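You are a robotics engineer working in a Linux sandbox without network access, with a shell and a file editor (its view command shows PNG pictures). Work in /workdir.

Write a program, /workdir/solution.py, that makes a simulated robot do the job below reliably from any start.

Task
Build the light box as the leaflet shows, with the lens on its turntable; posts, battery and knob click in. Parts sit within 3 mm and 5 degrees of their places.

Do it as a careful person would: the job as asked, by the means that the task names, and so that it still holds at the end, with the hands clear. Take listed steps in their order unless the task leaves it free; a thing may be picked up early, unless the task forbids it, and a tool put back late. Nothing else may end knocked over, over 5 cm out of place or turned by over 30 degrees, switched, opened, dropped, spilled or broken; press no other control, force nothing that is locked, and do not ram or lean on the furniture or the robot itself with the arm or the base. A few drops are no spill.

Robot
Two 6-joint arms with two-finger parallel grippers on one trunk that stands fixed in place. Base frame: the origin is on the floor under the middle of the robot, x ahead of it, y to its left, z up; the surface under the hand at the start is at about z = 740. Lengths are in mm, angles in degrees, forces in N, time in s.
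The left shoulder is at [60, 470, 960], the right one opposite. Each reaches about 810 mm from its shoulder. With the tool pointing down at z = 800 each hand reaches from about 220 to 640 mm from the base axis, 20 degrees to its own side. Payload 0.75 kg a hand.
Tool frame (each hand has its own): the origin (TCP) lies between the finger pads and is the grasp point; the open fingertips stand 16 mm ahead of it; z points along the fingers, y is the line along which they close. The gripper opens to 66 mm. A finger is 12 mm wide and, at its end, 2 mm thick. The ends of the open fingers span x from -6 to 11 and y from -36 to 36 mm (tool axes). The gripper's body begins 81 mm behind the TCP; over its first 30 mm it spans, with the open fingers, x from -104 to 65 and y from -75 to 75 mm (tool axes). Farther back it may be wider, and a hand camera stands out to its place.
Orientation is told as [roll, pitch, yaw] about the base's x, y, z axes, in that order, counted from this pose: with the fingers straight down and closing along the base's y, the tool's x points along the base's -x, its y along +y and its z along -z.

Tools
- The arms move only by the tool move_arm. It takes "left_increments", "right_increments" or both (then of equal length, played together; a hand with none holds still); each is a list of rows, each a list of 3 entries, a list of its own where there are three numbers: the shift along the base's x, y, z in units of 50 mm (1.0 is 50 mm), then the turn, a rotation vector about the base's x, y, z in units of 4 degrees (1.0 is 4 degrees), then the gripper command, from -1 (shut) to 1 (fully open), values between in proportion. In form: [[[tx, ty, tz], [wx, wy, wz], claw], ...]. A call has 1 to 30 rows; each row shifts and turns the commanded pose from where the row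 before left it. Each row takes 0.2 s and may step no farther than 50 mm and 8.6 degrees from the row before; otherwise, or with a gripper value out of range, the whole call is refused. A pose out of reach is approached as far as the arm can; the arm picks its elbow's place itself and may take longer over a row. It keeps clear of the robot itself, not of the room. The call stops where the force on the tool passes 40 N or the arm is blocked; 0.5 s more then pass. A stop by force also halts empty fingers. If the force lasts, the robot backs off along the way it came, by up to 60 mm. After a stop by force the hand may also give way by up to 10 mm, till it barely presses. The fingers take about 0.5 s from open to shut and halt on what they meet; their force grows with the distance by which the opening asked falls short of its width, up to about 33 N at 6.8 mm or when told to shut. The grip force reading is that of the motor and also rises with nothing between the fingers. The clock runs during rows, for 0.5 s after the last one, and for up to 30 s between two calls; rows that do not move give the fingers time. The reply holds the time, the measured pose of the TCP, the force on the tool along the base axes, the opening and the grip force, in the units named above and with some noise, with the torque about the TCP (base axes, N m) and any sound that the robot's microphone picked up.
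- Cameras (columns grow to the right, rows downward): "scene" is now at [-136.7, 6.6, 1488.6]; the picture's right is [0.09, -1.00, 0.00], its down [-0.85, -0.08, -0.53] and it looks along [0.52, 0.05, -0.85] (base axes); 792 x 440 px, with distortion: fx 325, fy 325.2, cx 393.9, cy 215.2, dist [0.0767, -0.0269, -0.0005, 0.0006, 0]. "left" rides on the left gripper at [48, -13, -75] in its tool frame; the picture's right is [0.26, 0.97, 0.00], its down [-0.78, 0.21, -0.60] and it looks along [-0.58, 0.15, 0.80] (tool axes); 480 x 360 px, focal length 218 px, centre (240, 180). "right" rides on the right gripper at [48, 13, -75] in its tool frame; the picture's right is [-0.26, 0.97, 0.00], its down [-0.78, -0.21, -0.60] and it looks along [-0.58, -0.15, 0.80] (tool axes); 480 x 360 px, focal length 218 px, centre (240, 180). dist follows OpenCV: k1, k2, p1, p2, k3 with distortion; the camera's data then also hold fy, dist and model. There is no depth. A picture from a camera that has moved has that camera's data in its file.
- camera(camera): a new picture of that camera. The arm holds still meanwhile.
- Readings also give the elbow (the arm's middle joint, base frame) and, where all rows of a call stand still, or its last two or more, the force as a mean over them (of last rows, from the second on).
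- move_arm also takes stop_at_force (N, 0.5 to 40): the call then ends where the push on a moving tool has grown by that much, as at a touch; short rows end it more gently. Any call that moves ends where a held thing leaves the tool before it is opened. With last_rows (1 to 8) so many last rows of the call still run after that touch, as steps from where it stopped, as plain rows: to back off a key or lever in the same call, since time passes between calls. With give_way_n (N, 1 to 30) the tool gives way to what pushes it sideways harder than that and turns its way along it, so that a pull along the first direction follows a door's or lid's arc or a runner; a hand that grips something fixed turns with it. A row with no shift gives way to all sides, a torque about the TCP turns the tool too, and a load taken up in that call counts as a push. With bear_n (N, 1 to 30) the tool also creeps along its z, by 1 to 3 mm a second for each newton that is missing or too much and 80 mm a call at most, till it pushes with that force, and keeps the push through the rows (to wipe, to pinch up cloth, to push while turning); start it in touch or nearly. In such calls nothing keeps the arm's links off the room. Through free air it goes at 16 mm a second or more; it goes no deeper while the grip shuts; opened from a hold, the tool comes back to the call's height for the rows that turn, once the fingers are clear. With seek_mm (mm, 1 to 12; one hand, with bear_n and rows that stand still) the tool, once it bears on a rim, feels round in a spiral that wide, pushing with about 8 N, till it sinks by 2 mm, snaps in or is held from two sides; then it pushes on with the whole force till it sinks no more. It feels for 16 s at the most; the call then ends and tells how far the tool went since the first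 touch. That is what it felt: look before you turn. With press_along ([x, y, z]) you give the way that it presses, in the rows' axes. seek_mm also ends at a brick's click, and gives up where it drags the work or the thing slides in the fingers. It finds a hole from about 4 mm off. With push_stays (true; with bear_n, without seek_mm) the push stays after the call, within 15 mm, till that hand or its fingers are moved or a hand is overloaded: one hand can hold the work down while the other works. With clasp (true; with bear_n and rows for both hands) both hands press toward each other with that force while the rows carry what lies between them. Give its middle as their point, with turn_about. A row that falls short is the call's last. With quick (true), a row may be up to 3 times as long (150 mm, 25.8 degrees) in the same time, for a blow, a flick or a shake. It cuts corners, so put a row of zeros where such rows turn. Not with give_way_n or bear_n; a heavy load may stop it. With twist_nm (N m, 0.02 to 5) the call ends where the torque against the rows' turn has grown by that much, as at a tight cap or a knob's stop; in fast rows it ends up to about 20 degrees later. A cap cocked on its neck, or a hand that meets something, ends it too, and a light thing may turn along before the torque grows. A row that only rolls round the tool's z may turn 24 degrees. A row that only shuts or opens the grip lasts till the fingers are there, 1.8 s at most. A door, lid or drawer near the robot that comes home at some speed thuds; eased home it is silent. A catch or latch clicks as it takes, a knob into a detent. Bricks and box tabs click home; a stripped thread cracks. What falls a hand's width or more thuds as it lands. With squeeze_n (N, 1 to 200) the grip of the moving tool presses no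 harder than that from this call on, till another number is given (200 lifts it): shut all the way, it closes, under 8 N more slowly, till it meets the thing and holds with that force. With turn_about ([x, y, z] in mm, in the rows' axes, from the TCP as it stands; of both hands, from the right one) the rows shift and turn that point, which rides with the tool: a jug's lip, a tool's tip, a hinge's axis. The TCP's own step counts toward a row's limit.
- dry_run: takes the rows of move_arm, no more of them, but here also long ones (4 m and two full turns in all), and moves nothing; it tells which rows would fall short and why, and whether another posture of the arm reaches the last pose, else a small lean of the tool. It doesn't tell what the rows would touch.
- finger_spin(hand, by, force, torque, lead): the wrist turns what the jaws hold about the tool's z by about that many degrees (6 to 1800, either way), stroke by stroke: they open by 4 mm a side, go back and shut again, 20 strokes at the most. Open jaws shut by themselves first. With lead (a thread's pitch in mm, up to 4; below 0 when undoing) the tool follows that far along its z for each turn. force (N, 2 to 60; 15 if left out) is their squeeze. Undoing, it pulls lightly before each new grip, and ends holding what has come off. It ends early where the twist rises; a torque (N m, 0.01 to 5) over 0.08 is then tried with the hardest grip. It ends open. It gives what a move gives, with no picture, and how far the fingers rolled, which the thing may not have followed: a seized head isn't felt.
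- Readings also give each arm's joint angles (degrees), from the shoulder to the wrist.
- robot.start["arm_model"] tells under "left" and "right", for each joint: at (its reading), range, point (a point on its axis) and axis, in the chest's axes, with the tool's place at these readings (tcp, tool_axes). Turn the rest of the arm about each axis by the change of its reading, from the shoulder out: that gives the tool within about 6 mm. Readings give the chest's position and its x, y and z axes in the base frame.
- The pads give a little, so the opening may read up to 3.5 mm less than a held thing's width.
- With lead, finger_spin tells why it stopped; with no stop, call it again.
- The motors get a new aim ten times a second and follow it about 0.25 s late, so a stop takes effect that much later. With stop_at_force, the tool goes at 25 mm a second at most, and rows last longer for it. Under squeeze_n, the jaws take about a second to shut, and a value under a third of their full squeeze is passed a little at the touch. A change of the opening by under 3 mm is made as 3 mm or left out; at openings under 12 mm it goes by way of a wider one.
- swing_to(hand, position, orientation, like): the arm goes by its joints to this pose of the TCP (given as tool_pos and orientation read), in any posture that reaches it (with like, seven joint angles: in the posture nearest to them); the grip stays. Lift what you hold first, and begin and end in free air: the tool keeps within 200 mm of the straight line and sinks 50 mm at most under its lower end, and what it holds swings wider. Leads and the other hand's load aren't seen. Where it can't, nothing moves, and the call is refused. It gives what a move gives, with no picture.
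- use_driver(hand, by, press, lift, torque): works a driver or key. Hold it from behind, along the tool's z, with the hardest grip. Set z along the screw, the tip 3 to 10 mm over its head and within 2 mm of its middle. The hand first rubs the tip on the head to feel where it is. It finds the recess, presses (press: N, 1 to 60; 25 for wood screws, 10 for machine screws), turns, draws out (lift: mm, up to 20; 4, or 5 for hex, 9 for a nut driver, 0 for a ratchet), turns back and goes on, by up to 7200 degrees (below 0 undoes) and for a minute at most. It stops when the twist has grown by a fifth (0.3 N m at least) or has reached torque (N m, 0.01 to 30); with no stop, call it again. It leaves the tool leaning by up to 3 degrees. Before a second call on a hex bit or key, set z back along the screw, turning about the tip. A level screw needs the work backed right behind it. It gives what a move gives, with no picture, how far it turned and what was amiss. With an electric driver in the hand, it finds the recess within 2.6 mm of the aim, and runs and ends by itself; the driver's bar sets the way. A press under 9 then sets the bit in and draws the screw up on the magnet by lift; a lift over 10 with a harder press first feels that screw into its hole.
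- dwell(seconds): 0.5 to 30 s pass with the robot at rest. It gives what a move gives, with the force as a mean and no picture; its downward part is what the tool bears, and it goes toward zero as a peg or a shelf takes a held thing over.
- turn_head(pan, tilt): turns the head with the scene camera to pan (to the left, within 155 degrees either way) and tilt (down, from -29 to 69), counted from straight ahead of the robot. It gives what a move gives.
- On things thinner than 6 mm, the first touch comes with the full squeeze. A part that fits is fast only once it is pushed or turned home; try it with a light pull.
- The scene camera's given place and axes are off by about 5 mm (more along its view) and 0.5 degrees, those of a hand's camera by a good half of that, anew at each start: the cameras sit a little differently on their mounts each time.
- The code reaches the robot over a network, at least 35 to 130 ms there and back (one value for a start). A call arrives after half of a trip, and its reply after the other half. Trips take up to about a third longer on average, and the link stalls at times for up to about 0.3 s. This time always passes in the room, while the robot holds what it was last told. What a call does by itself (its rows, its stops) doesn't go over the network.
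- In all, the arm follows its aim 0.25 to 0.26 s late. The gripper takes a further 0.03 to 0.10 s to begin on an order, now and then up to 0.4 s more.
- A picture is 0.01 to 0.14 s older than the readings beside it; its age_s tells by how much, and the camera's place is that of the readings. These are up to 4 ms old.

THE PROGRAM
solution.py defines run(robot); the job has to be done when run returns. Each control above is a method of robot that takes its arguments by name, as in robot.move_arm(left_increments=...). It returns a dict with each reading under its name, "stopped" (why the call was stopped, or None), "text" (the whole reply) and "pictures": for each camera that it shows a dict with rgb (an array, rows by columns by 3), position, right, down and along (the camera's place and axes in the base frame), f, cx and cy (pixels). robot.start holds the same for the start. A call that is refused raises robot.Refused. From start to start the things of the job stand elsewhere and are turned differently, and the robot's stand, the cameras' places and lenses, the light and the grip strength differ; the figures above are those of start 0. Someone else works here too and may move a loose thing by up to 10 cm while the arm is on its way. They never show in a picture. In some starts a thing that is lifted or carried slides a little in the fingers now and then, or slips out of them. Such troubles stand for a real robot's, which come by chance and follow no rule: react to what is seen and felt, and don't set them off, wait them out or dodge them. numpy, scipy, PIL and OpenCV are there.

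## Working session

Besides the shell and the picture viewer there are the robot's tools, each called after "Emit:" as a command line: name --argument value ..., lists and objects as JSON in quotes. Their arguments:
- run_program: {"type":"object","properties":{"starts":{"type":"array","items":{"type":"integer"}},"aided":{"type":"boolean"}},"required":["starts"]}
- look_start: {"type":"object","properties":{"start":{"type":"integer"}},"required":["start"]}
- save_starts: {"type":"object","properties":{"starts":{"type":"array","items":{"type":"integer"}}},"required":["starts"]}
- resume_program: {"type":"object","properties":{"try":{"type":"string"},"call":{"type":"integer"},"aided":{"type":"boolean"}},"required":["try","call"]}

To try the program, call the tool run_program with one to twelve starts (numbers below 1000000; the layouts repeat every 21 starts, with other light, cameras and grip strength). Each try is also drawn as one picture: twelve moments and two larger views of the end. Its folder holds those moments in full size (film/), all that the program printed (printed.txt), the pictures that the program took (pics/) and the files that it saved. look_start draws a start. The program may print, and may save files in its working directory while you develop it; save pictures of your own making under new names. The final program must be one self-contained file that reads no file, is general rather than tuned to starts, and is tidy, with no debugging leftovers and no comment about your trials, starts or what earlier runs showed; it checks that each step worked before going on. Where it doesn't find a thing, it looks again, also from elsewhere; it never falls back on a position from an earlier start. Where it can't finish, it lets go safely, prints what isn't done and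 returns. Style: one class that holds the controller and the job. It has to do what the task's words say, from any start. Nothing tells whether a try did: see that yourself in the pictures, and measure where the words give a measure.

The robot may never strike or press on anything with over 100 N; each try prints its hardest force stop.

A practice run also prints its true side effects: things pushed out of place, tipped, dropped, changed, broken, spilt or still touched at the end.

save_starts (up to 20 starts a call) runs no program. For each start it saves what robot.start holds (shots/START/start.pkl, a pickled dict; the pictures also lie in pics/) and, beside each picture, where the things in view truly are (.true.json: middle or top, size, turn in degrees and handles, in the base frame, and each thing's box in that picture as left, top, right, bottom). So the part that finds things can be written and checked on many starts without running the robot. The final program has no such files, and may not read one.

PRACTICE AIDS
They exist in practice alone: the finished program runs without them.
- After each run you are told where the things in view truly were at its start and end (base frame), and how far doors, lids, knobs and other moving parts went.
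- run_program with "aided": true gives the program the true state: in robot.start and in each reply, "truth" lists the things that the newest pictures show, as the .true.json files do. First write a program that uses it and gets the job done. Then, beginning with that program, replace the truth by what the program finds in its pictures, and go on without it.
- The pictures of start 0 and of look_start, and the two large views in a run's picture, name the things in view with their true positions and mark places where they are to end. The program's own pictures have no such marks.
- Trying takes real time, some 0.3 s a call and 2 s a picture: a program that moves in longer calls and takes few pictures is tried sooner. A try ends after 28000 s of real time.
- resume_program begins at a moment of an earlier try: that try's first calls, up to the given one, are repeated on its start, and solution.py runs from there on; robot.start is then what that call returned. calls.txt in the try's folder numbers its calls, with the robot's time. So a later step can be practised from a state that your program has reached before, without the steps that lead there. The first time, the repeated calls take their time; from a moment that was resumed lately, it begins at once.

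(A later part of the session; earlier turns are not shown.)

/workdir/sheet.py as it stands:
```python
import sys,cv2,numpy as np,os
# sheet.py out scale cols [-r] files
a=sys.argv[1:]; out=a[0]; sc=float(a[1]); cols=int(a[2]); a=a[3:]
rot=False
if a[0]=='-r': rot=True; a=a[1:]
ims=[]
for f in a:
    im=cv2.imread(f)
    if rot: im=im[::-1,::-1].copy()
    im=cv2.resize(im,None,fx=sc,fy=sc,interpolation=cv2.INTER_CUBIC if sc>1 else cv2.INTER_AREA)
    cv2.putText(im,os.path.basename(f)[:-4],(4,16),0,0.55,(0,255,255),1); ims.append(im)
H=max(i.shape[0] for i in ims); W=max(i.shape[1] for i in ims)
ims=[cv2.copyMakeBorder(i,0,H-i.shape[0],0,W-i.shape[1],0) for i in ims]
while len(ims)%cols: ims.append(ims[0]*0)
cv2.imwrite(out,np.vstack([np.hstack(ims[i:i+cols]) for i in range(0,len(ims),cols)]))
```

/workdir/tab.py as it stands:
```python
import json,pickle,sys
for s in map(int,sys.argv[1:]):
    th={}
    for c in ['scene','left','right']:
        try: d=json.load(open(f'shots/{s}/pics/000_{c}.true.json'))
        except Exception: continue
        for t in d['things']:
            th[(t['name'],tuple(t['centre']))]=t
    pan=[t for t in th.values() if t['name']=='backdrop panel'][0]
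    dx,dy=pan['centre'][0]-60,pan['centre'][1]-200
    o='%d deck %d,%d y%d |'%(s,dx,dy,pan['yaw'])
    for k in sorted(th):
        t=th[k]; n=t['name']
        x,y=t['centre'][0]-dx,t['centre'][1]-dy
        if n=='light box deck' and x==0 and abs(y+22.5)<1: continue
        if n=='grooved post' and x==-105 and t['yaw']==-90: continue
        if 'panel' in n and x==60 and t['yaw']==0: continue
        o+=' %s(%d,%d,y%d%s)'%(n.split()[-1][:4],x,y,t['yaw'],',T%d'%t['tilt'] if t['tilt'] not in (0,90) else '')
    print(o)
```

View /workdir/pics/a.png

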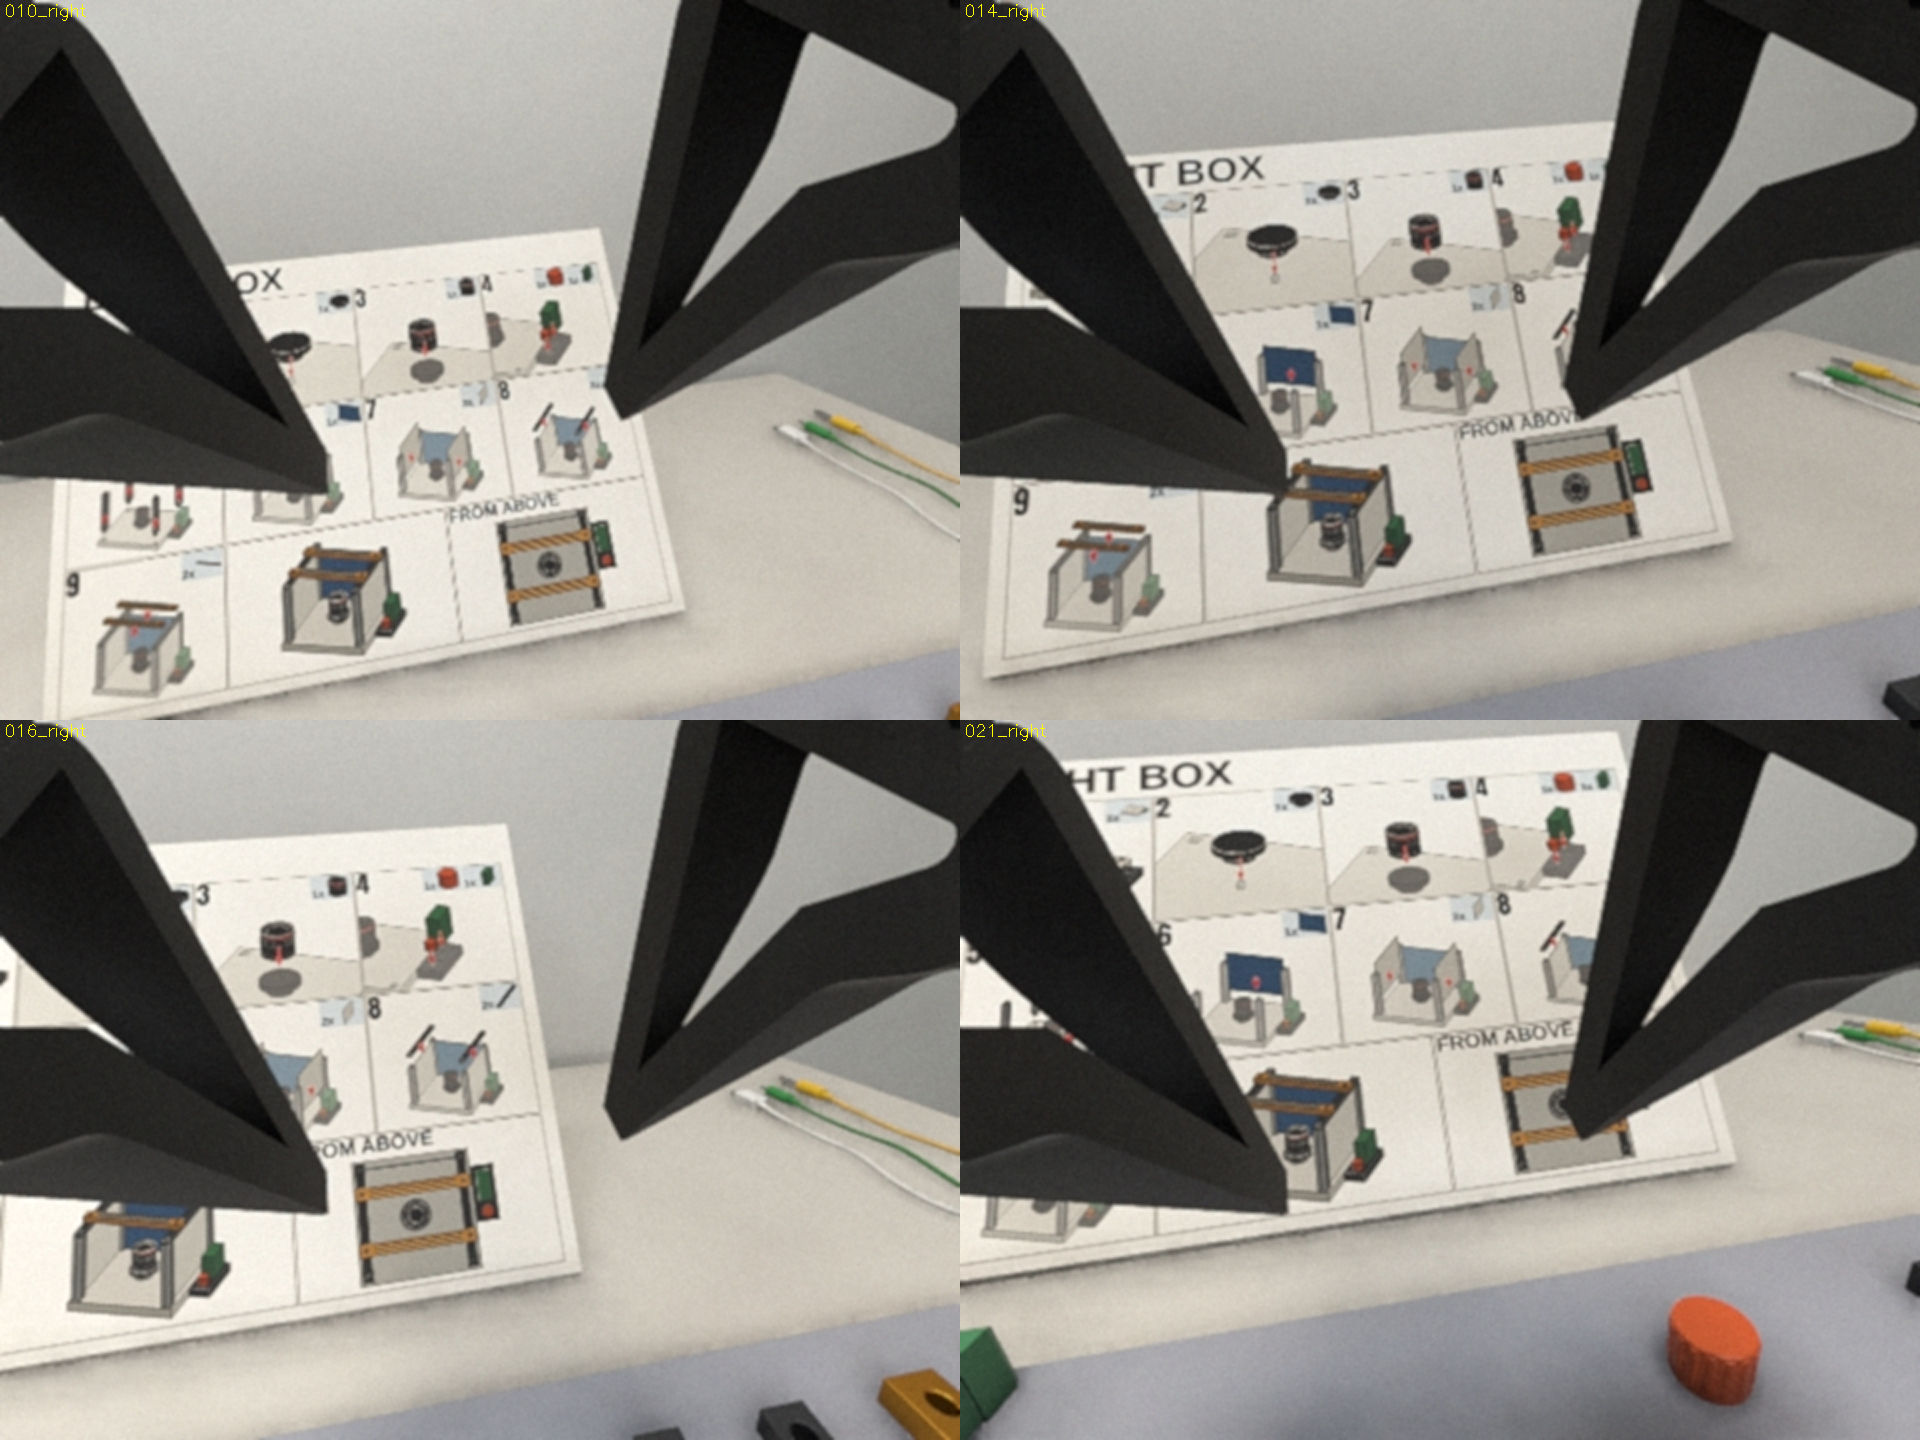

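View /workdir/pics/b.png

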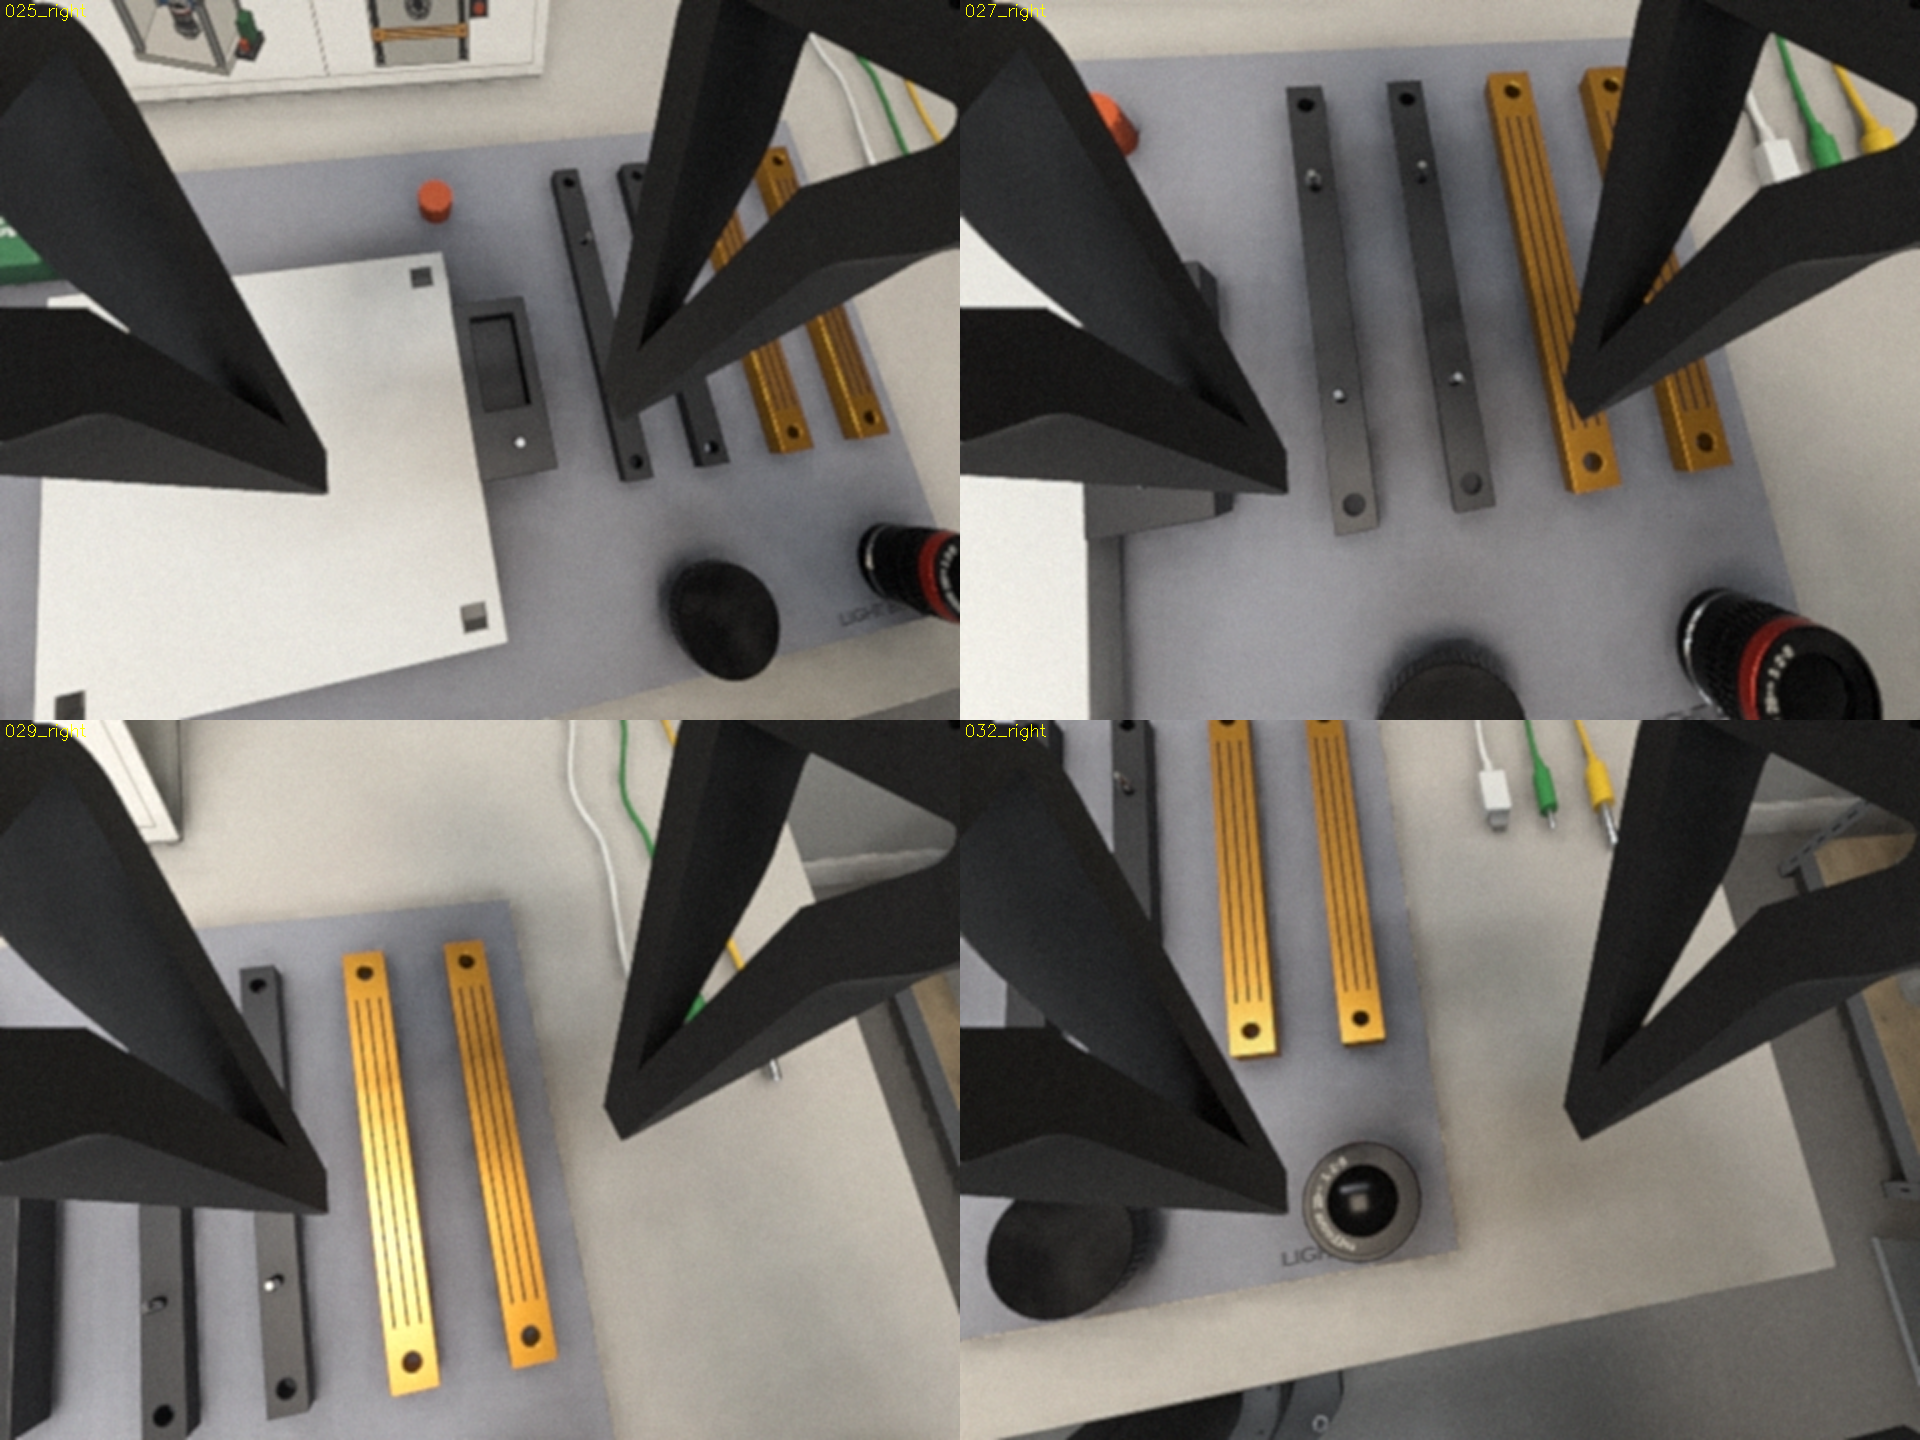

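View /workdir/pics/c.png

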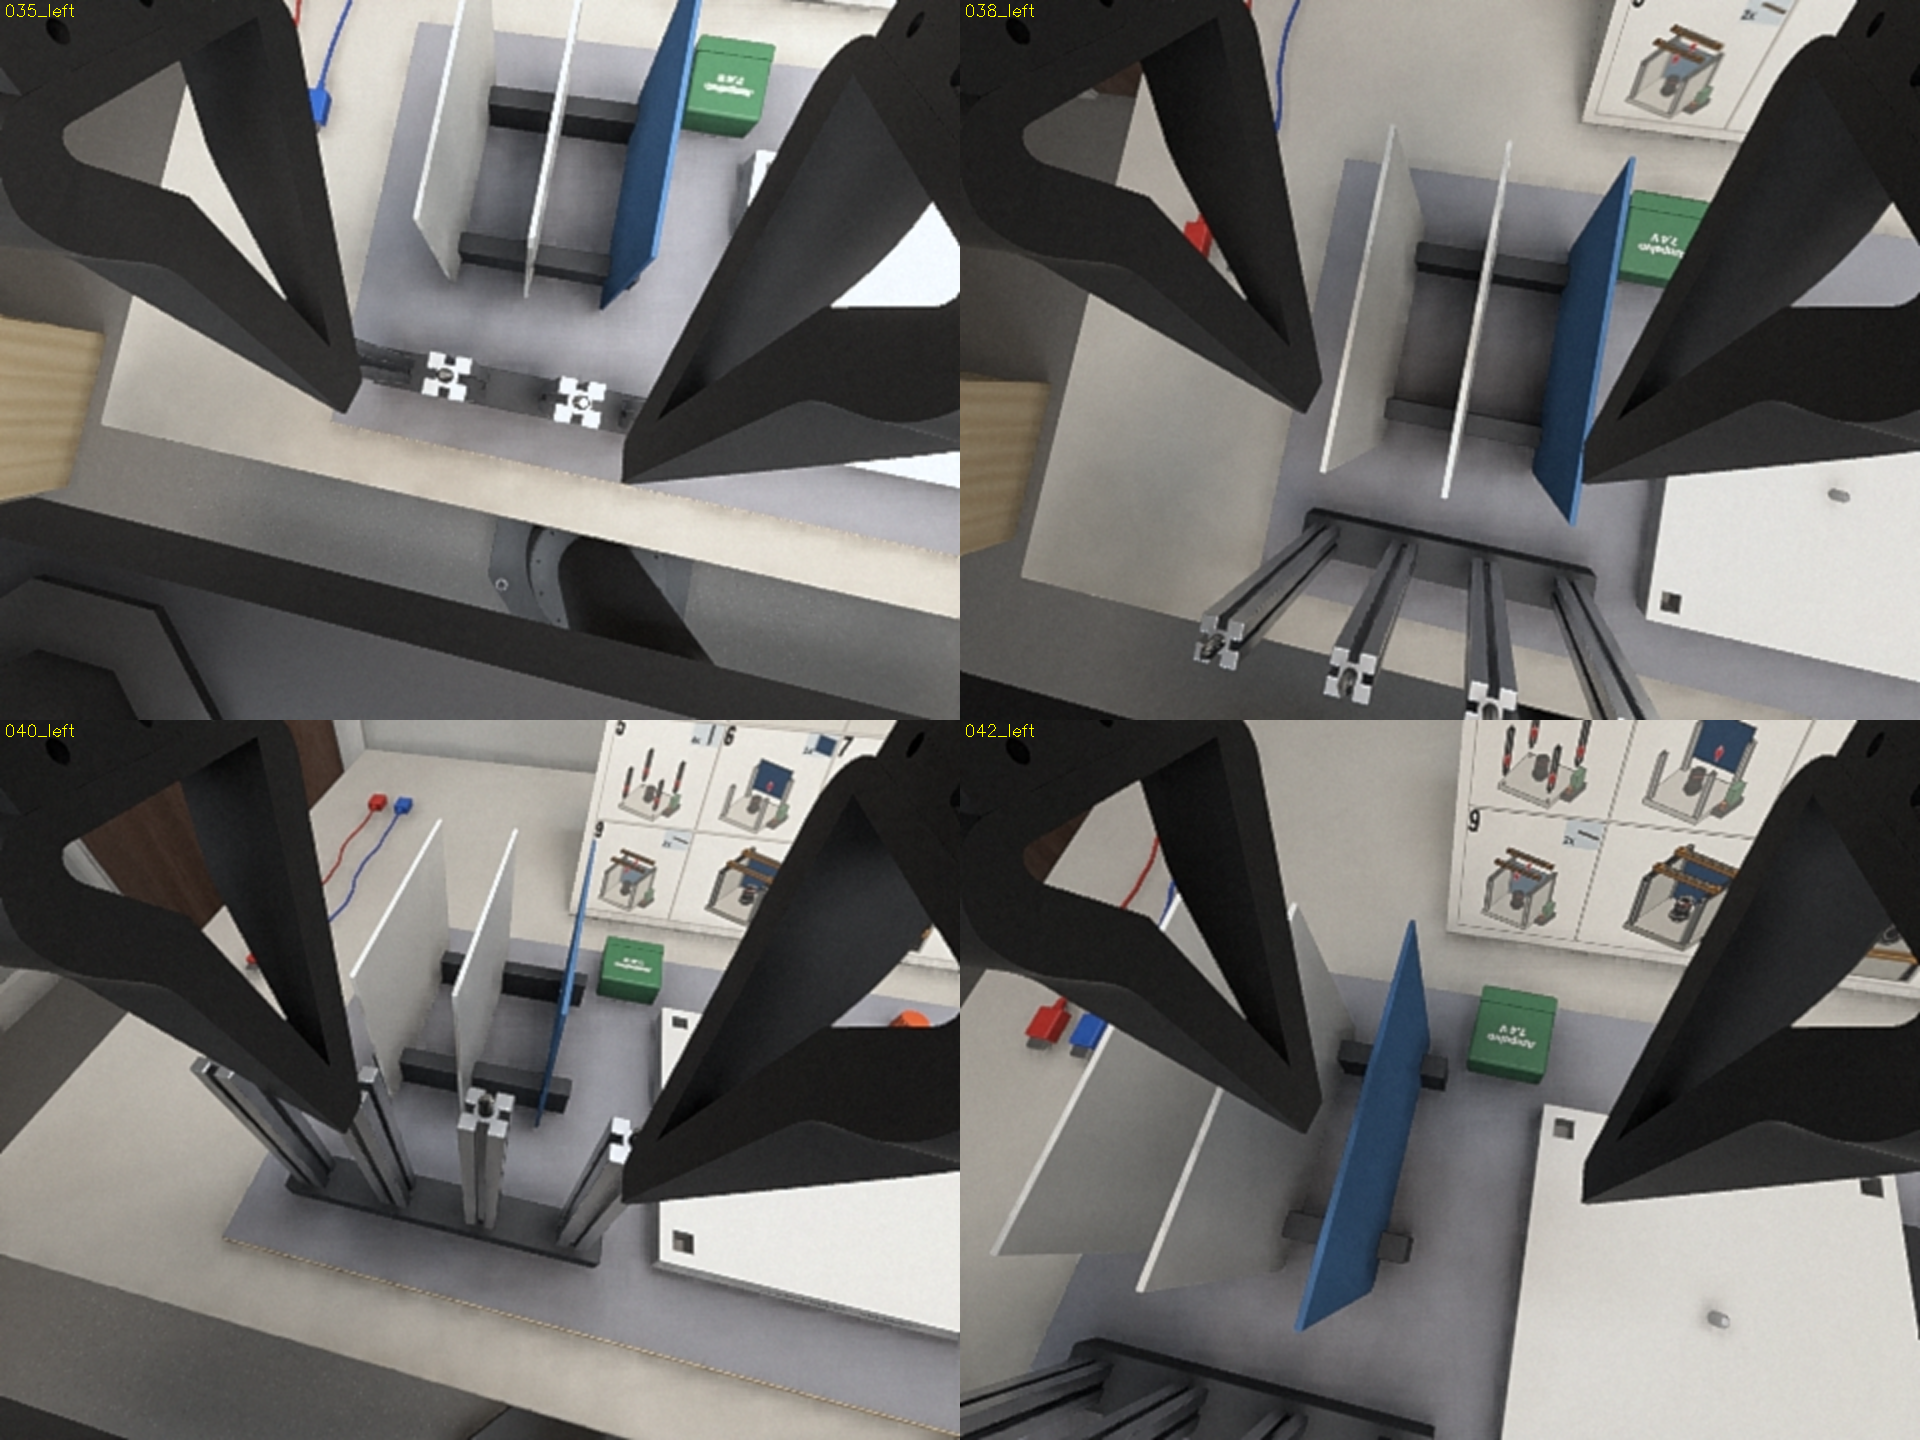

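```bash
cd /workdir
cat > dev/base.py <<'E'
import numpy as np, pickle, time
from scipy.spatial.transform import Rotation as Rot
R0=np.diag([-1.,1.,-1.])
def rpy(o): return Rot.from_euler('xyz',o,degrees=True).as_matrix()@R0
def torpy(R): return Rot.from_matrix(R@R0).as_euler('xyz',degrees=True)
def Rz(a): c,s=np.cos(np.radians(a)),np.sin(np.radians(a)); return np.array([[c,-s,0],[s,c,0],[0,0,1.]])
def Ry(a): c,s=np.cos(np.radians(a)),np.sin(np.radians(a)); return np.array([[c,0,s],[0,1.,0],[-s,0,c]])
def Rx(a): c,s=np.cos(np.radians(a)),np.sin(np.radians(a)); return np.array([[1.,0,0],[0,c,-s],[0,s,c]])
SG={'left':-1,'right':1}
def tool(az,tilt,roll=0): return Rz(az)@Ry(180-tilt)@Rz(roll)
def fk(h,q):
    s=SG[h]; A=Rz(s*q[0]); B=A@Ry(q[1]+q[2]); R=B@Rz(s*q[3])@Ry(q[4])@Rz(s*q[5])
    return np.array([60,-470*s,960.])+A@Ry(q[1])@[60,0,300.]+B[:,2]*300+R[:,2]*200,R
L1=np.hypot(60,300); A1=np.degrees(np.arctan2(60,300))
def ik(h,p,R):
    s=SG[h]; w=np.array(p,float)-200*R[:,2]-[60,-470*s,960.]; d=np.linalg.norm(w)
    if d>L1+300: return None
    az=np.degrees(np.arctan2(w[1],w[0])); el=np.degrees(np.arctan2(np.hypot(w[0],w[1]),w[2]))
    q2=el-np.degrees(np.arccos((L1**2+d*d-300**2)/(2*L1*d)))-A1
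    q3=np.degrees(np.arccos((d*d-L1**2-300**2)/(2*L1*300)))+A1
    M=(Rz(az)@Ry(q2+q3)).T@R
    return np.array([s*az,q2,q3,s*np.degrees(np.arctan2(M[1,2],M[0,2])),np.degrees(np.arccos(M[2,2])),s*np.degrees(np.arctan2(M[2,1],-M[2,0]))])
class B:
    def __init__(s,robot):
        s.r=robot; s.last=robot.start; s.log=[]
        s.cmd={h:[np.array(s.last[h+'_tool_pos'],float),rpy(s.last[h+'_orientation'])] for h in('left','right')}
        s.claw={'left':1.,'right':1.}
    def pose(s,h): return np.array(s.last[h+'_tool_pos'],float),rpy(s.last[h+'_orientation'])
    def rows(s,h,p,R,step=30,rstep=6,claw=None):
        p0,Ra=s.cmd[h]; d=np.array(p,float)-p0; w=np.degrees(Rot.from_matrix(R@Ra.T).as_rotvec())
        n=int(max(1,np.ceil(np.linalg.norm(d)/step),np.ceil(np.linalg.norm(w)/rstep)))
        if claw is not None: s.claw[h]=claw
        return [[list(d/n/50),list(w/n/4),s.claw[h]] for _ in range(n)]
    def go(s,h,p,R,step=30,rstep=6,claw=None,still=0,tag='',**kw):
        rows=s.rows(h,p,R,step,rstep,claw)+[[[0,0,0],[0,0,0],s.claw[h]]]*still
        for i in range(0,len(rows),30):
            s.last=s.r.move_arm(**{h+'_increments':rows[i:i+30]},**kw)
            if s.last['stopped']: print('STOP',s.last['stopped']); break
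        s.cmd[h]=[np.array(p,float),R]
        s.log.append(dict(kind='move',tag=tag,h=h,cmd=s.cmd[h],r=s.last))
        print(tag,h,'cmd',np.round(p,1),np.round(torpy(R),1),'got',s.last[h+'_tool_pos'],s.last[h+'_orientation'],'F',s.last[h+'_contact_force'],'gap',s.last[h+'_finger_gap'],'t',s.last['t'],s.last.get('sound',''))
        return s.last
    def shot(s,c,tag=''):
        r=s.r.camera(camera=c); s.log.append(dict(kind='shot',tag=tag,h=c,pic=r['pictures'][c],truth=r.get('truth'),r=s.last,cmd=dict(s.cmd))); return r
    def save(s): pickle.dump(s.log,open('log.pkl','wb'))
E
cat > dev/e2.py <<'E'
def run(robot):
    b=B(robot); t0=time.time()
    b.go('left',[300,420,1050],rpy([0,0,0]))
    r=robot.dry_run(right_increments=[[[0,0,0],[0,0,0],1]]); print(r)
    r=robot.dry_run(right_increments=[[[10,0,0],[0,0,0],1]]); print(r)
    D=np.array([b.r.start['truth'][0]['centre'][0]-60,b.r.start['truth'][0]['centre'][1]-200,768.]) if isinstance(b.r.start['truth'],list) else None
    print(D, b.r.start['truth'][0])
    rng=np.random.default_rng(1)
    for h in ('right','left'):
        s=SG[h]; n=0
        while n<22:
            az=s*rng.uniform(-10,90); tilt=rng.uniform(-10,30); R=tool(az,tilt)
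            dist=rng.uniform(260,380)
            cam=D+[0,0,0]-dist*(R@np.array([-0.35,-0.15*s,0.92]))
            p=cam-R@[48,13*s,-75]
            q=ik(h,p,R)
            if q is None or q[2]<30 or p[2]<900 or (p[2]<975 and p[1]>D[1]+60) or p[0]<200: continue
            b.go(h,p,R,still=2,tag='cal'); b.shot(h,'cal'); n+=1
        print('real',time.time()-t0)
        p=np.array([480,-130*s,1000.]); R=tool(30*s,30)
        b.go(h,p,R,still=2,tag='fr')
        for ax in range(3):
            for d in [2]*6+[-2]*12+[2]*6:
                p=p+d*np.eye(3)[ax]; b.go(h,p,R,still=2,tag='fr')
        print('real',time.time()-t0)
        for k in range(4):
            r=robot.dwell(seconds=2); print(r[h+'_tool_pos'],r[h+'_orientation'],r[h+'_contact_force'])
        b.go(h,[300,-420*s,1050],rpy([0,0,0]))
    b.save()
E
cat dev/base.py dev/e2.py > solution.py; python3 -c "
import sys; sys.path.insert(0,'dev')
from base import *
for s in range(4):
    st=pickle.load(open(f'shots/{s}/start.pkl','rb'))
    for h in SG:
        q=np.array(st['arm_model'][h]['at'])[[0,1,3,4,5,6]]
        p,R=fk(h,q); print(np.round(p-st[h+'_tool_pos'],2),np.round(torpy(R)-st[h+'_orientation'],2),np.round(ik(h,p,R)-q,2))
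"
```

```text
[ 0.28 -0.25 -0.36] [-0.    0.09 -0.08] [ 0.  0.  0. -0. -0.  0.]
[ 0.09  0.36 -0.54] [0.02 0.03 0.03] [ 0.  0.  0. -0. -0.  0.]
[ 0.31 -0.5  -0.36] [ 0.02  0.01 -0.05] [-0. -0.  0. -0.  0. -0.]
[ 0.05  0.28 -0.55] [0.03 0.04 0.06] [-0. -0.  0.  0.  0. -0.]
[ 0.13 -0.22 -0.32] [-0.    0.02 -0.09] [ 0.  0. -0. -0.  0.  0.]
[ 0.2   0.18 -0.39] [-0.04  0.03  0.01] [ 0. -0. -0.  0.  0.  0.]
[ 0.06 -0.38 -0.33] [-0.05  0.08 -0.02] [ 0.  0.  0.  0. -0.  0.]
[ 0.38  0.24 -0.37] [-0.03  0.09  0.  ] [ 0.  0. -0.  0.  0. -0.]
```

Emit:
run_program --starts '[0,2,8]' --aided true

```text
start 0: the program ran to its end; ended at 307 s after 247 calls; force stops 0; side effects: none; picture: runs/005_start0/film.png
truly, at the start (base frame, mm): backdrop panel middle [500.0, 185.0, 819.0], turned 0.0 degrees; diffuser panel middle [500.0, 245.0, 819.0], turned 0.0 degrees; diffuser panel middle [500.0, 305.0, 819.0], turned 0.0 degrees; turntable middle [316.0, -245.0, 760.0], turned -123.0 degrees; red ringed lens middle [316.0, -373.0, 771.0], turned -4.0 degrees; top rail middle [500.0, -220.0, 759.0], turned -90.0 degrees; light bar middle [500.0, -325.0, 754.0], turned 0.0 degrees; top rail middle [500.0, -270.0, 759.0], turned -90.0 degrees; light bar middle [500.0, -380.0, 754.0], turned 0.0 degrees; grooved post middle [335.0, 150.0, 833.0], turned -90.0 degrees; grooved post middle [335.0, 210.0, 833.0], turned -90.0 degrees; grooved post middle [335.0, 270.0, 833.0], turned -90.0 degrees; grooved post middle [335.0, 330.0, 833.0], turned -90.0 degrees; lamp battery middle [602.0, 124.0, 761.0], turned 178.0 degrees; dimmer knob middle [592.0, -127.0, 757.0], turned 3.0 degrees; light box deck middle [440.0, -38.0, 764.0], turned -90.0 degrees
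truly, at the end (base frame, mm): backdrop panel middle [500.0, 185.0, 819.0], turned 0.0 degrees; diffuser panel middle [500.0, 245.0, 819.0], turned 0.0 degrees; diffuser panel middle [500.0, 305.0, 819.0], turned 0.0 degrees; turntable middle [316.0, -245.0, 760.0], turned -123.0 degrees; red ringed lens middle [316.0, -373.0, 771.0], turned -4.0 degrees; top rail middle [500.0, -220.0, 759.0], turned -90.0 degrees; light bar middle [500.0, -325.0, 754.0], turned 0.0 degrees; top rail middle [500.0, -270.0, 759.0], turned -90.0 degrees; light bar middle [500.0, -380.0, 754.0], turned 0.0 degrees; grooved post middle [335.0, 150.0, 833.0], turned -90.0 degrees; grooved post middle [335.0, 210.0, 833.0], turned -90.0 degrees; grooved post middle [335.0, 270.0, 833.0], turned -90.0 degrees; grooved post middle [335.0, 330.0, 833.0], turned -90.0 degrees; lamp battery middle [602.0, 124.0, 761.0], turned 178.0 degrees; dimmer knob middle [592.0, -127.0, 757.0], turned 3.0 degrees; blue plug middle [550.0, 460.0, 746.0], turned -90.0 degrees
 gap 66.0 t 275.5 
fr left cmd [ 480.  130. 1006.] [ -0. -30. -30.] got [481.5, 128.6, 998.1] [0.1, -28.9, -30.7] F [3.1, -4.9, 0.7] gap 66.0 t 276.7 
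fr left cmd [ 480.  130. 1004.] [ -0. -30. -30.] got [481.7, 128.4, 997.8] [0.0, -29.0, -30.7] F [5.9, -4.0, 2.2] gap 66.0 t 277.8 
fr left cmd [ 480.  130. 1002.] [ -0. -30. -30.] got [481.8, 128.4, 996.9] [0.0, -29.2, -30.6] F [4.3, -3.2, 1.9] gap 66.0 t 279.0 
fr left cmd [ 480.  130. 1000.] [ -0. -30. -30.] got [481.3, 128.5, 995.1] [-0.1, -29.2, -30.7] F [3.4, -4.6, 1.5] gap 66.0 t 280.1 
fr left cmd [480. 130. 998.] [ -0. -30. -30.] got [481.2, 128.6, 993.4] [-0.1, -29.2, -30.6] F [3.7, -3.6, 0.1] gap 66.0 t 281.3 
fr left cmd [480. 130. 996.] [ -0. -30. -30.] got [481.1, 128.6, 992.2] [-0.2, -29.3, -30.5] F [3.3, -2.3, 1.0] gap 66.0 t 282.4 
fr left cmd [480. 130. 994.] [ -0. -30. -30.] got [481.1, 129.0, 991.0] [-0.2, -29.3, -30.5] F [3.9, -3.4, 1.3] gap 66.0 t 283.6 
fr left cmd [480. 130. 992.] [ -0. -30. -30.] got [481.4, 128.7, 990.9] [-0.2, -29.5, -30.5] F [1.9, -2.2, 2.0] gap 66.0 t 284.7 
fr left cmd [480. 130. 990.] [ -0. -30. -30.] got [480.6, 129.0, 988.1] [-0.2, -29.5, -30.5] F [3.2, -2.1, 1.6] gap 66.0 t 285.9 
fr left cmd [480. 130. 988.] [ -0. -30. -30.] got [481.1, 129.1, 986.8] [-0.2, -29.6, -30.4] F [2.5, -2.2, 0.9] gap 66.0 t 287.1 
fr left cmd [480. 130. 990.] [ -0. -30. -30.] got [481.0, 129.1, 986.7] [-0.2, -29.6, -30.5] F [1.6, -1.5, 0.0] gap 66.0 t 288.2 
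fr left cmd [480. 130. 992.] [ -0. -30. -30.] got [480.6, 129.5, 986.5] [-0.2, -29.5, -30.5] F [0.3, -0.1, -1.1] gap 66.0 t 289.4 
fr left cmd [480. 130. 994.] [ -0. -30. -30.] got [479.8, 130.5, 986.0] [-0.1, -29.1, -30.5] F [-1.2, 0.5, -2.3] gap 66.0 t 290.5 
fr left cmd [480. 130. 996.] [ -0. -30. -30.] got [479.1, 131.0, 985.8] [-0.1, -28.8, -30.5] F [-1.4, 1.7, -1.9] gap 66.0 t 291.7 
fr left cmd [480. 130. 998.] [ -0. -30. -30.] got [479.2, 131.2, 987.7] [0.0, -28.8, -30.5] F [-2.5, 2.1, -2.3] gap 66.0 t 292.8 
fr left cmd [ 480.  130. 1000.] [ -0. -30. -30.] got [478.9, 131.5, 988.1] [0.0, -28.7, -30.4] F [-2.5, 1.3, -1.8] gap 66.0 t 294.0 
real 723.6129772663116
[479.6, 131.1, 988.9] [0.0, -28.8, -30.4] [-1.2, 0.6, -2.0]
[479.6, 131.0, 990.0] [0.0, -28.9, -30.4] [-0.7, -0.5, -1.8]
[479.7, 130.6, 990.7] [0.0, -28.9, -30.4] [-0.9, 0.7, -2.2]
[480.0, 130.7, 991.7] [-0.1, -29.0, -30.4] [-0.2, 0.5, -1.2]
 left cmd [ 300  420 1050] [0. 0. 0.] got [304.3, 417.7, 1054.5] [-0.5, -0.4, -0.5] F [3.7, -1.4, 1.4] gap 66.0 t 307.1

start 2: the program ran to its end; ended at 310 s after 247 calls; force stops 0; side effects: none; picture: runs/005_start2/film.png
truly, at the start (base frame, mm): backdrop panel middle [550.0, 135.0, 819.0], turned 0.0 degrees; diffuser panel middle [550.0, 195.0, 819.0], turned 0.0 degrees; diffuser panel middle [550.0, 255.0, 819.0], turned 0.0 degrees; turntable middle [320.0, -270.0, 757.0], turned -148.0 degrees; red ringed lens middle [365.0, -383.0, 771.0], turned -2.0 degrees; top rail middle [550.0, -270.0, 759.0], turned -90.0 degrees; light bar middle [564.0, -389.0, 754.0], turned 179.0 degrees; top rail middle [550.0, -320.0, 759.0], turned -90.0 degrees; light bar middle [550.0, -430.0, 754.0], turned 0.0 degrees; grooved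 post middle [385.0, 100.0, 833.0], turned -90.0 degrees; grooved post middle [385.0, 160.0, 833.0], turned -90.0 degrees; grooved post middle [385.0, 220.0, 833.0], turned -90.0 degrees; grooved post middle [385.0, 280.0, 833.0], turned -90.0 degrees; lamp battery middle [644.0, -48.0, 761.0], turned -18.0 degrees; dimmer knob middle [645.0, 48.0, 757.0], turned -162.0 degrees; light box deck middle [490.0, -88.0, 764.0], turned -90.0 degrees
truly, at the end (base frame, mm): backdrop panel middle [550.0, 135.0, 819.0], turned 0.0 degrees; diffuser panel middle [550.0, 195.0, 819.0], turned 0.0 degrees; diffuser panel middle [550.0, 255.0, 819.0], turned 0.0 degrees; turntable middle [320.0, -270.0, 757.0], turned -148.0 degrees; red ringed lens middle [365.0, -383.0, 771.0], turned -2.0 degrees; top rail middle [550.0, -270.0, 759.0], turned -90.0 degrees; light bar middle [564.0, -389.0, 754.0], turned 179.0 degrees; top rail middle [550.0, -320.0, 759.0], turned -90.0 degrees; light bar middle [550.0, -430.0, 754.0], turned 0.0 degrees; grooved post middle [385.0, 100.0, 833.0], turned -90.0 degrees; grooved post middle [385.0, 160.0, 833.0], turned -90.0 degrees; grooved post middle [385.0, 220.0, 833.0], turned -90.0 degrees; grooved post middle [385.0, 280.0, 833.0], turned -90.0 degrees; lamp battery middle [644.0, -48.0, 761.0], turned -18.0 degrees; dimmer knob middle [645.0, 48.0, 757.0], turned -162.0 degrees; blue plug middle [600.0, 410.0, 746.0], turned -90.0 degrees
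66.0 t 277.8 
fr left cmd [ 480.  130. 1006.] [ -0. -30. -30.] got [478.6, 130.7, 998.3] [-0.4, -28.6, -30.4] F [4.3, -4.1, 0.4] gap 66.0 t 279.0 
fr left cmd [ 480.  130. 1004.] [ -0. -30. -30.] got [478.8, 130.5, 997.7] [-0.4, -28.8, -30.4] F [4.0, -4.4, 1.5] gap 66.0 t 280.2 
fr left cmd [ 480.  130. 1002.] [ -0. -30. -30.] got [478.9, 130.4, 997.3] [-0.5, -28.9, -30.4] F [4.2, -3.4, 1.7] gap 66.0 t 281.3 
fr left cmd [ 480.  130. 1000.] [ -0. -30. -30.] got [478.9, 130.4, 996.1] [-0.5, -29.0, -30.4] F [3.5, -3.7, 0.8] gap 66.0 t 282.5 
fr left cmd [480. 130. 998.] [ -0. -30. -30.] got [478.6, 130.4, 994.4] [-0.6, -29.1, -30.4] F [2.7, -2.9, 1.0] gap 66.0 t 283.7 
fr left cmd [480. 130. 996.] [ -0. -30. -30.] got [478.5, 130.4, 993.3] [-0.6, -29.1, -30.4] F [3.6, -3.2, 0.7] gap 66.0 t 284.9 
fr left cmd [480. 130. 994.] [ -0. -30. -30.] got [478.4, 130.6, 992.1] [-0.6, -29.2, -30.4] F [2.4, -3.3, 1.0] gap 66.0 t 286.1 
fr left cmd [480. 130. 992.] [ -0. -30. -30.] got [478.2, 130.8, 990.7] [-0.6, -29.3, -30.3] F [2.8, -2.8, 2.0] gap 66.0 t 287.2 
fr left cmd [480. 130. 990.] [ -0. -30. -30.] got [478.2, 130.8, 989.5] [-0.6, -29.4, -30.3] F [2.5, -1.8, 1.9] gap 66.0 t 288.4 
fr left cmd [480. 130. 988.] [ -0. -30. -30.] got [478.4, 130.7, 989.1] [-0.7, -29.5, -30.3] F [2.7, -1.8, 1.7] gap 66.0 t 289.6 
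fr left cmd [480. 130. 990.] [ -0. -30. -30.] got [478.2, 131.0, 988.7] [-0.6, -29.3, -30.3] F [1.1, -0.6, -0.3] gap 66.0 t 290.8 
fr left cmd [480. 130. 992.] [ -0. -30. -30.] got [477.6, 131.7, 988.4] [-0.6, -29.1, -30.3] F [0.1, 0.0, -0.3] gap 66.0 t 292.0 
fr left cmd [480. 130. 994.] [ -0. -30. -30.] got [477.0, 132.2, 988.2] [-0.5, -28.9, -30.3] F [-0.8, 1.6, -1.5] gap 66.0 t 293.2 
fr left cmd [480. 130. 996.] [ -0. -30. -30.] got [476.7, 132.5, 988.6] [-0.5, -28.7, -30.3] F [-2.1, 1.2, -2.0] gap 66.0 t 294.3 
fr left cmd [480. 130. 998.] [ -0. -30. -30.] got [477.7, 132.0, 991.5] [-0.5, -28.7, -30.3] F [0.6, 0.8, -1.4] gap 66.0 t 295.5 
fr left cmd [ 480.  130. 1000.] [ -0. -30. -30.] got [477.4, 132.3, 992.0] [-0.4, -28.6, -30.3] F [-1.2, 1.2, -2.1] gap 66.0 t 296.7 
real 692.8789398670197
[477.5, 132.3, 993.0] [-0.4, -28.7, -30.3] [-1.8, 1.0, -1.7]
[477.9, 132.0, 993.4] [-0.4, -28.7, -30.3] [-1.2, 0.8, -1.9]
[478.0, 132.1, 994.2] [-0.5, -28.8, -30.2] [-0.5, 0.4, -0.5]
[478.1, 132.0, 994.7] [-0.5, -28.9, -30.2] [-0.9, 0.5, -0.7]
 left cmd [ 300  420 1050] [0. 0. 0.] got [301.5, 421.3, 1055.5] [-0.9, -0.2, -0.1] F [3.4, 0.0, 1.2] gap 66.0 t 310.0

start 8: the program ran to its end; ended at 321 s after 247 calls; force stops 0; side effects: none; picture: runs/005_start8/film.png
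truly, at the start (base frame, mm): backdrop panel middle [500.0, 85.0, 819.0], turned 0.0 degrees; diffuser panel middle [500.0, 145.0, 819.0], turned 0.0 degrees; diffuser panel middle [500.0, 205.0, 819.0], turned 0.0 degrees; turntable middle [302.0, -333.0, 760.0], turned -37.0 degrees; red ringed lens middle [344.0, -479.0, 771.0], turned 72.0 degrees; top rail middle [500.0, -320.0, 759.0], turned -90.0 degrees; light bar middle [500.0, -425.0, 754.0], turned 0.0 degrees; top rail middle [500.0, -370.0, 759.0], turned -90.0 degrees; light bar middle [512.0, -483.0, 754.0], turned -1.0 degrees; grooved post middle [335.0, 50.0, 833.0], turned -90.0 degrees; grooved post middle [335.0, 110.0, 833.0], turned -90.0 degrees; grooved post middle [335.0, 170.0, 833.0], turned -90.0 degrees; grooved post middle [335.0, 230.0, 833.0], turned -90.0 degrees; lamp battery middle [585.0, -155.0, 761.0], turned -106.0 degrees; dimmer knob middle [633.0, 109.0, 757.0], turned -116.0 degrees; light box work board middle [460.0, -115.0, 759.0], turned -90.0 degrees
truly, at the end (base frame, mm): backdrop panel middle [500.0, 85.0, 819.0], turned 0.0 degrees; diffuser panel middle [500.0, 145.0, 819.0], turned 0.0 degrees; diffuser panel middle [500.0, 205.0, 819.0], turned 0.0 degrees; turntable middle [302.0, -333.0, 760.0], turned -37.0 degrees; red ringed lens middle [344.0, -479.0, 771.0], turned 72.0 degrees; top rail middle [500.0, -320.0, 759.0], turned -90.0 degrees; light bar middle [500.0, -425.0, 754.0], turned 0.0 degrees; top rail middle [500.0, -370.0, 759.0], turned -90.0 degrees; light bar middle [512.0, -483.0, 754.0], turned -1.0 degrees; grooved post middle [335.0, 50.0, 833.0], turned -90.0 degrees; grooved post middle [335.0, 110.0, 833.0], turned -90.0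 degrees; grooved post middle [335.0, 170.0, 833.0], turned -90.0 degrees; grooved post middle [335.0, 230.0, 833.0], turned -90.0 degrees; lamp battery middle [585.0, -155.0, 761.0], turned -106.0 degrees; dimmer knob middle [633.0, 109.0, 757.0], turned -116.0 degrees; red plug middle [550.0, 400.0, 746.0], turned -90.0 degrees
66.0 t 288.3 
fr left cmd [ 480.  130. 1006.] [ -0. -30. -30.] got [479.2, 127.7, 999.9] [-0.5, -28.9, -30.3] F [3.4, -4.7, 0.3] gap 66.0 t 289.6 
fr left cmd [ 480.  130. 1004.] [ -0. -30. -30.] got [479.3, 127.5, 999.4] [-0.5, -29.0, -30.3] F [3.5, -4.1, 1.1] gap 66.0 t 290.8 
fr left cmd [ 480.  130. 1002.] [ -0. -30. -30.] got [479.1, 127.5, 998.0] [-0.5, -29.0, -30.3] F [3.4, -3.9, 1.5] gap 66.0 t 292.0 
fr left cmd [ 480.  130. 1000.] [ -0. -30. -30.] got [479.0, 127.5, 997.2] [-0.6, -29.1, -30.3] F [3.9, -3.2, 1.2] gap 66.0 t 293.2 
fr left cmd [480. 130. 998.] [ -0. -30. -30.] got [479.2, 127.6, 996.0] [-0.6, -29.2, -30.4] F [3.0, -2.2, 1.5] gap 66.0 t 294.4 
fr left cmd [480. 130. 996.] [ -0. -30. -30.] got [478.8, 127.6, 994.3] [-0.6, -29.3, -30.4] F [3.0, -2.9, 0.7] gap 66.0 t 295.6 
fr left cmd [480. 130. 994.] [ -0. -30. -30.] got [478.7, 127.8, 992.5] [-0.6, -29.3, -30.4] F [2.6, -3.0, 0.8] gap 66.0 t 296.9 
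fr left cmd [480. 130. 992.] [ -0. -30. -30.] got [478.5, 127.7, 990.8] [-0.6, -29.3, -30.4] F [2.6, -2.3, 1.2] gap 66.0 t 298.1 
fr left cmd [480. 130. 990.] [ -0. -30. -30.] got [478.2, 128.1, 989.4] [-0.7, -29.3, -30.4] F [2.7, -2.2, 1.1] gap 66.0 t 299.3 
fr left cmd [480. 130. 988.] [ -0. -30. -30.] got [478.5, 127.9, 989.3] [-0.7, -29.5, -30.4] F [1.9, -1.4, 1.1] gap 66.0 t 300.5 
fr left cmd [480. 130. 990.] [ -0. -30. -30.] got [478.5, 128.0, 989.2] [-0.7, -29.5, -30.4] F [1.0, -1.6, 0.1] gap 66.0 t 301.8 
fr left cmd [480. 130. 992.] [ -0. -30. -30.] got [477.9, 128.5, 988.9] [-0.6, -29.2, -30.4] F [0.6, -0.1, -0.7] gap 66.0 t 303.0 
fr left cmd [480. 130. 994.] [ -0. -30. -30.] got [477.6, 129.0, 988.9] [-0.6, -29.0, -30.4] F [-1.7, 0.9, -2.4] gap 66.0 t 304.2 
fr left cmd [480. 130. 996.] [ -0. -30. -30.] got [477.5, 128.9, 990.7] [-0.6, -29.0, -30.4] F [-1.5, 1.7, -1.3] gap 66.0 t 305.4 
fr left cmd [480. 130. 998.] [ -0. -30. -30.] got [477.9, 128.7, 992.5] [-0.6, -29.0, -30.3] F [-1.6, 1.4, -2.0] gap 66.0 t 306.6 
fr left cmd [ 480.  130. 1000.] [ -0. -30. -30.] got [477.5, 129.1, 992.8] [-0.5, -28.8, -30.3] F [-0.8, 0.9, -2.6] gap 66.0 t 307.9 
real 727.07599568367
[477.6, 129.3, 993.4] [-0.5, -28.9, -30.3] [-0.2, 0.3, -1.2]
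[477.9, 128.9, 994.2] [-0.5, -29.0, -30.3] [-0.3, -0.1, -1.1]
[478.0, 128.9, 994.8] [-0.6, -29.0, -30.3] [-1.4, -0.1, -1.4]
[478.1, 128.9, 995.3] [-0.6, -29.1, -30.3] [0.0, 0.2, -1.6]
 left cmd [ 300  420 1050] [0. 0. 0.] got [302.5, 417.6, 1056.9] [-0.8, 0.0, -0.2] F [3.2, -0.6, 2.1] gap 66.0 t 321.4
```

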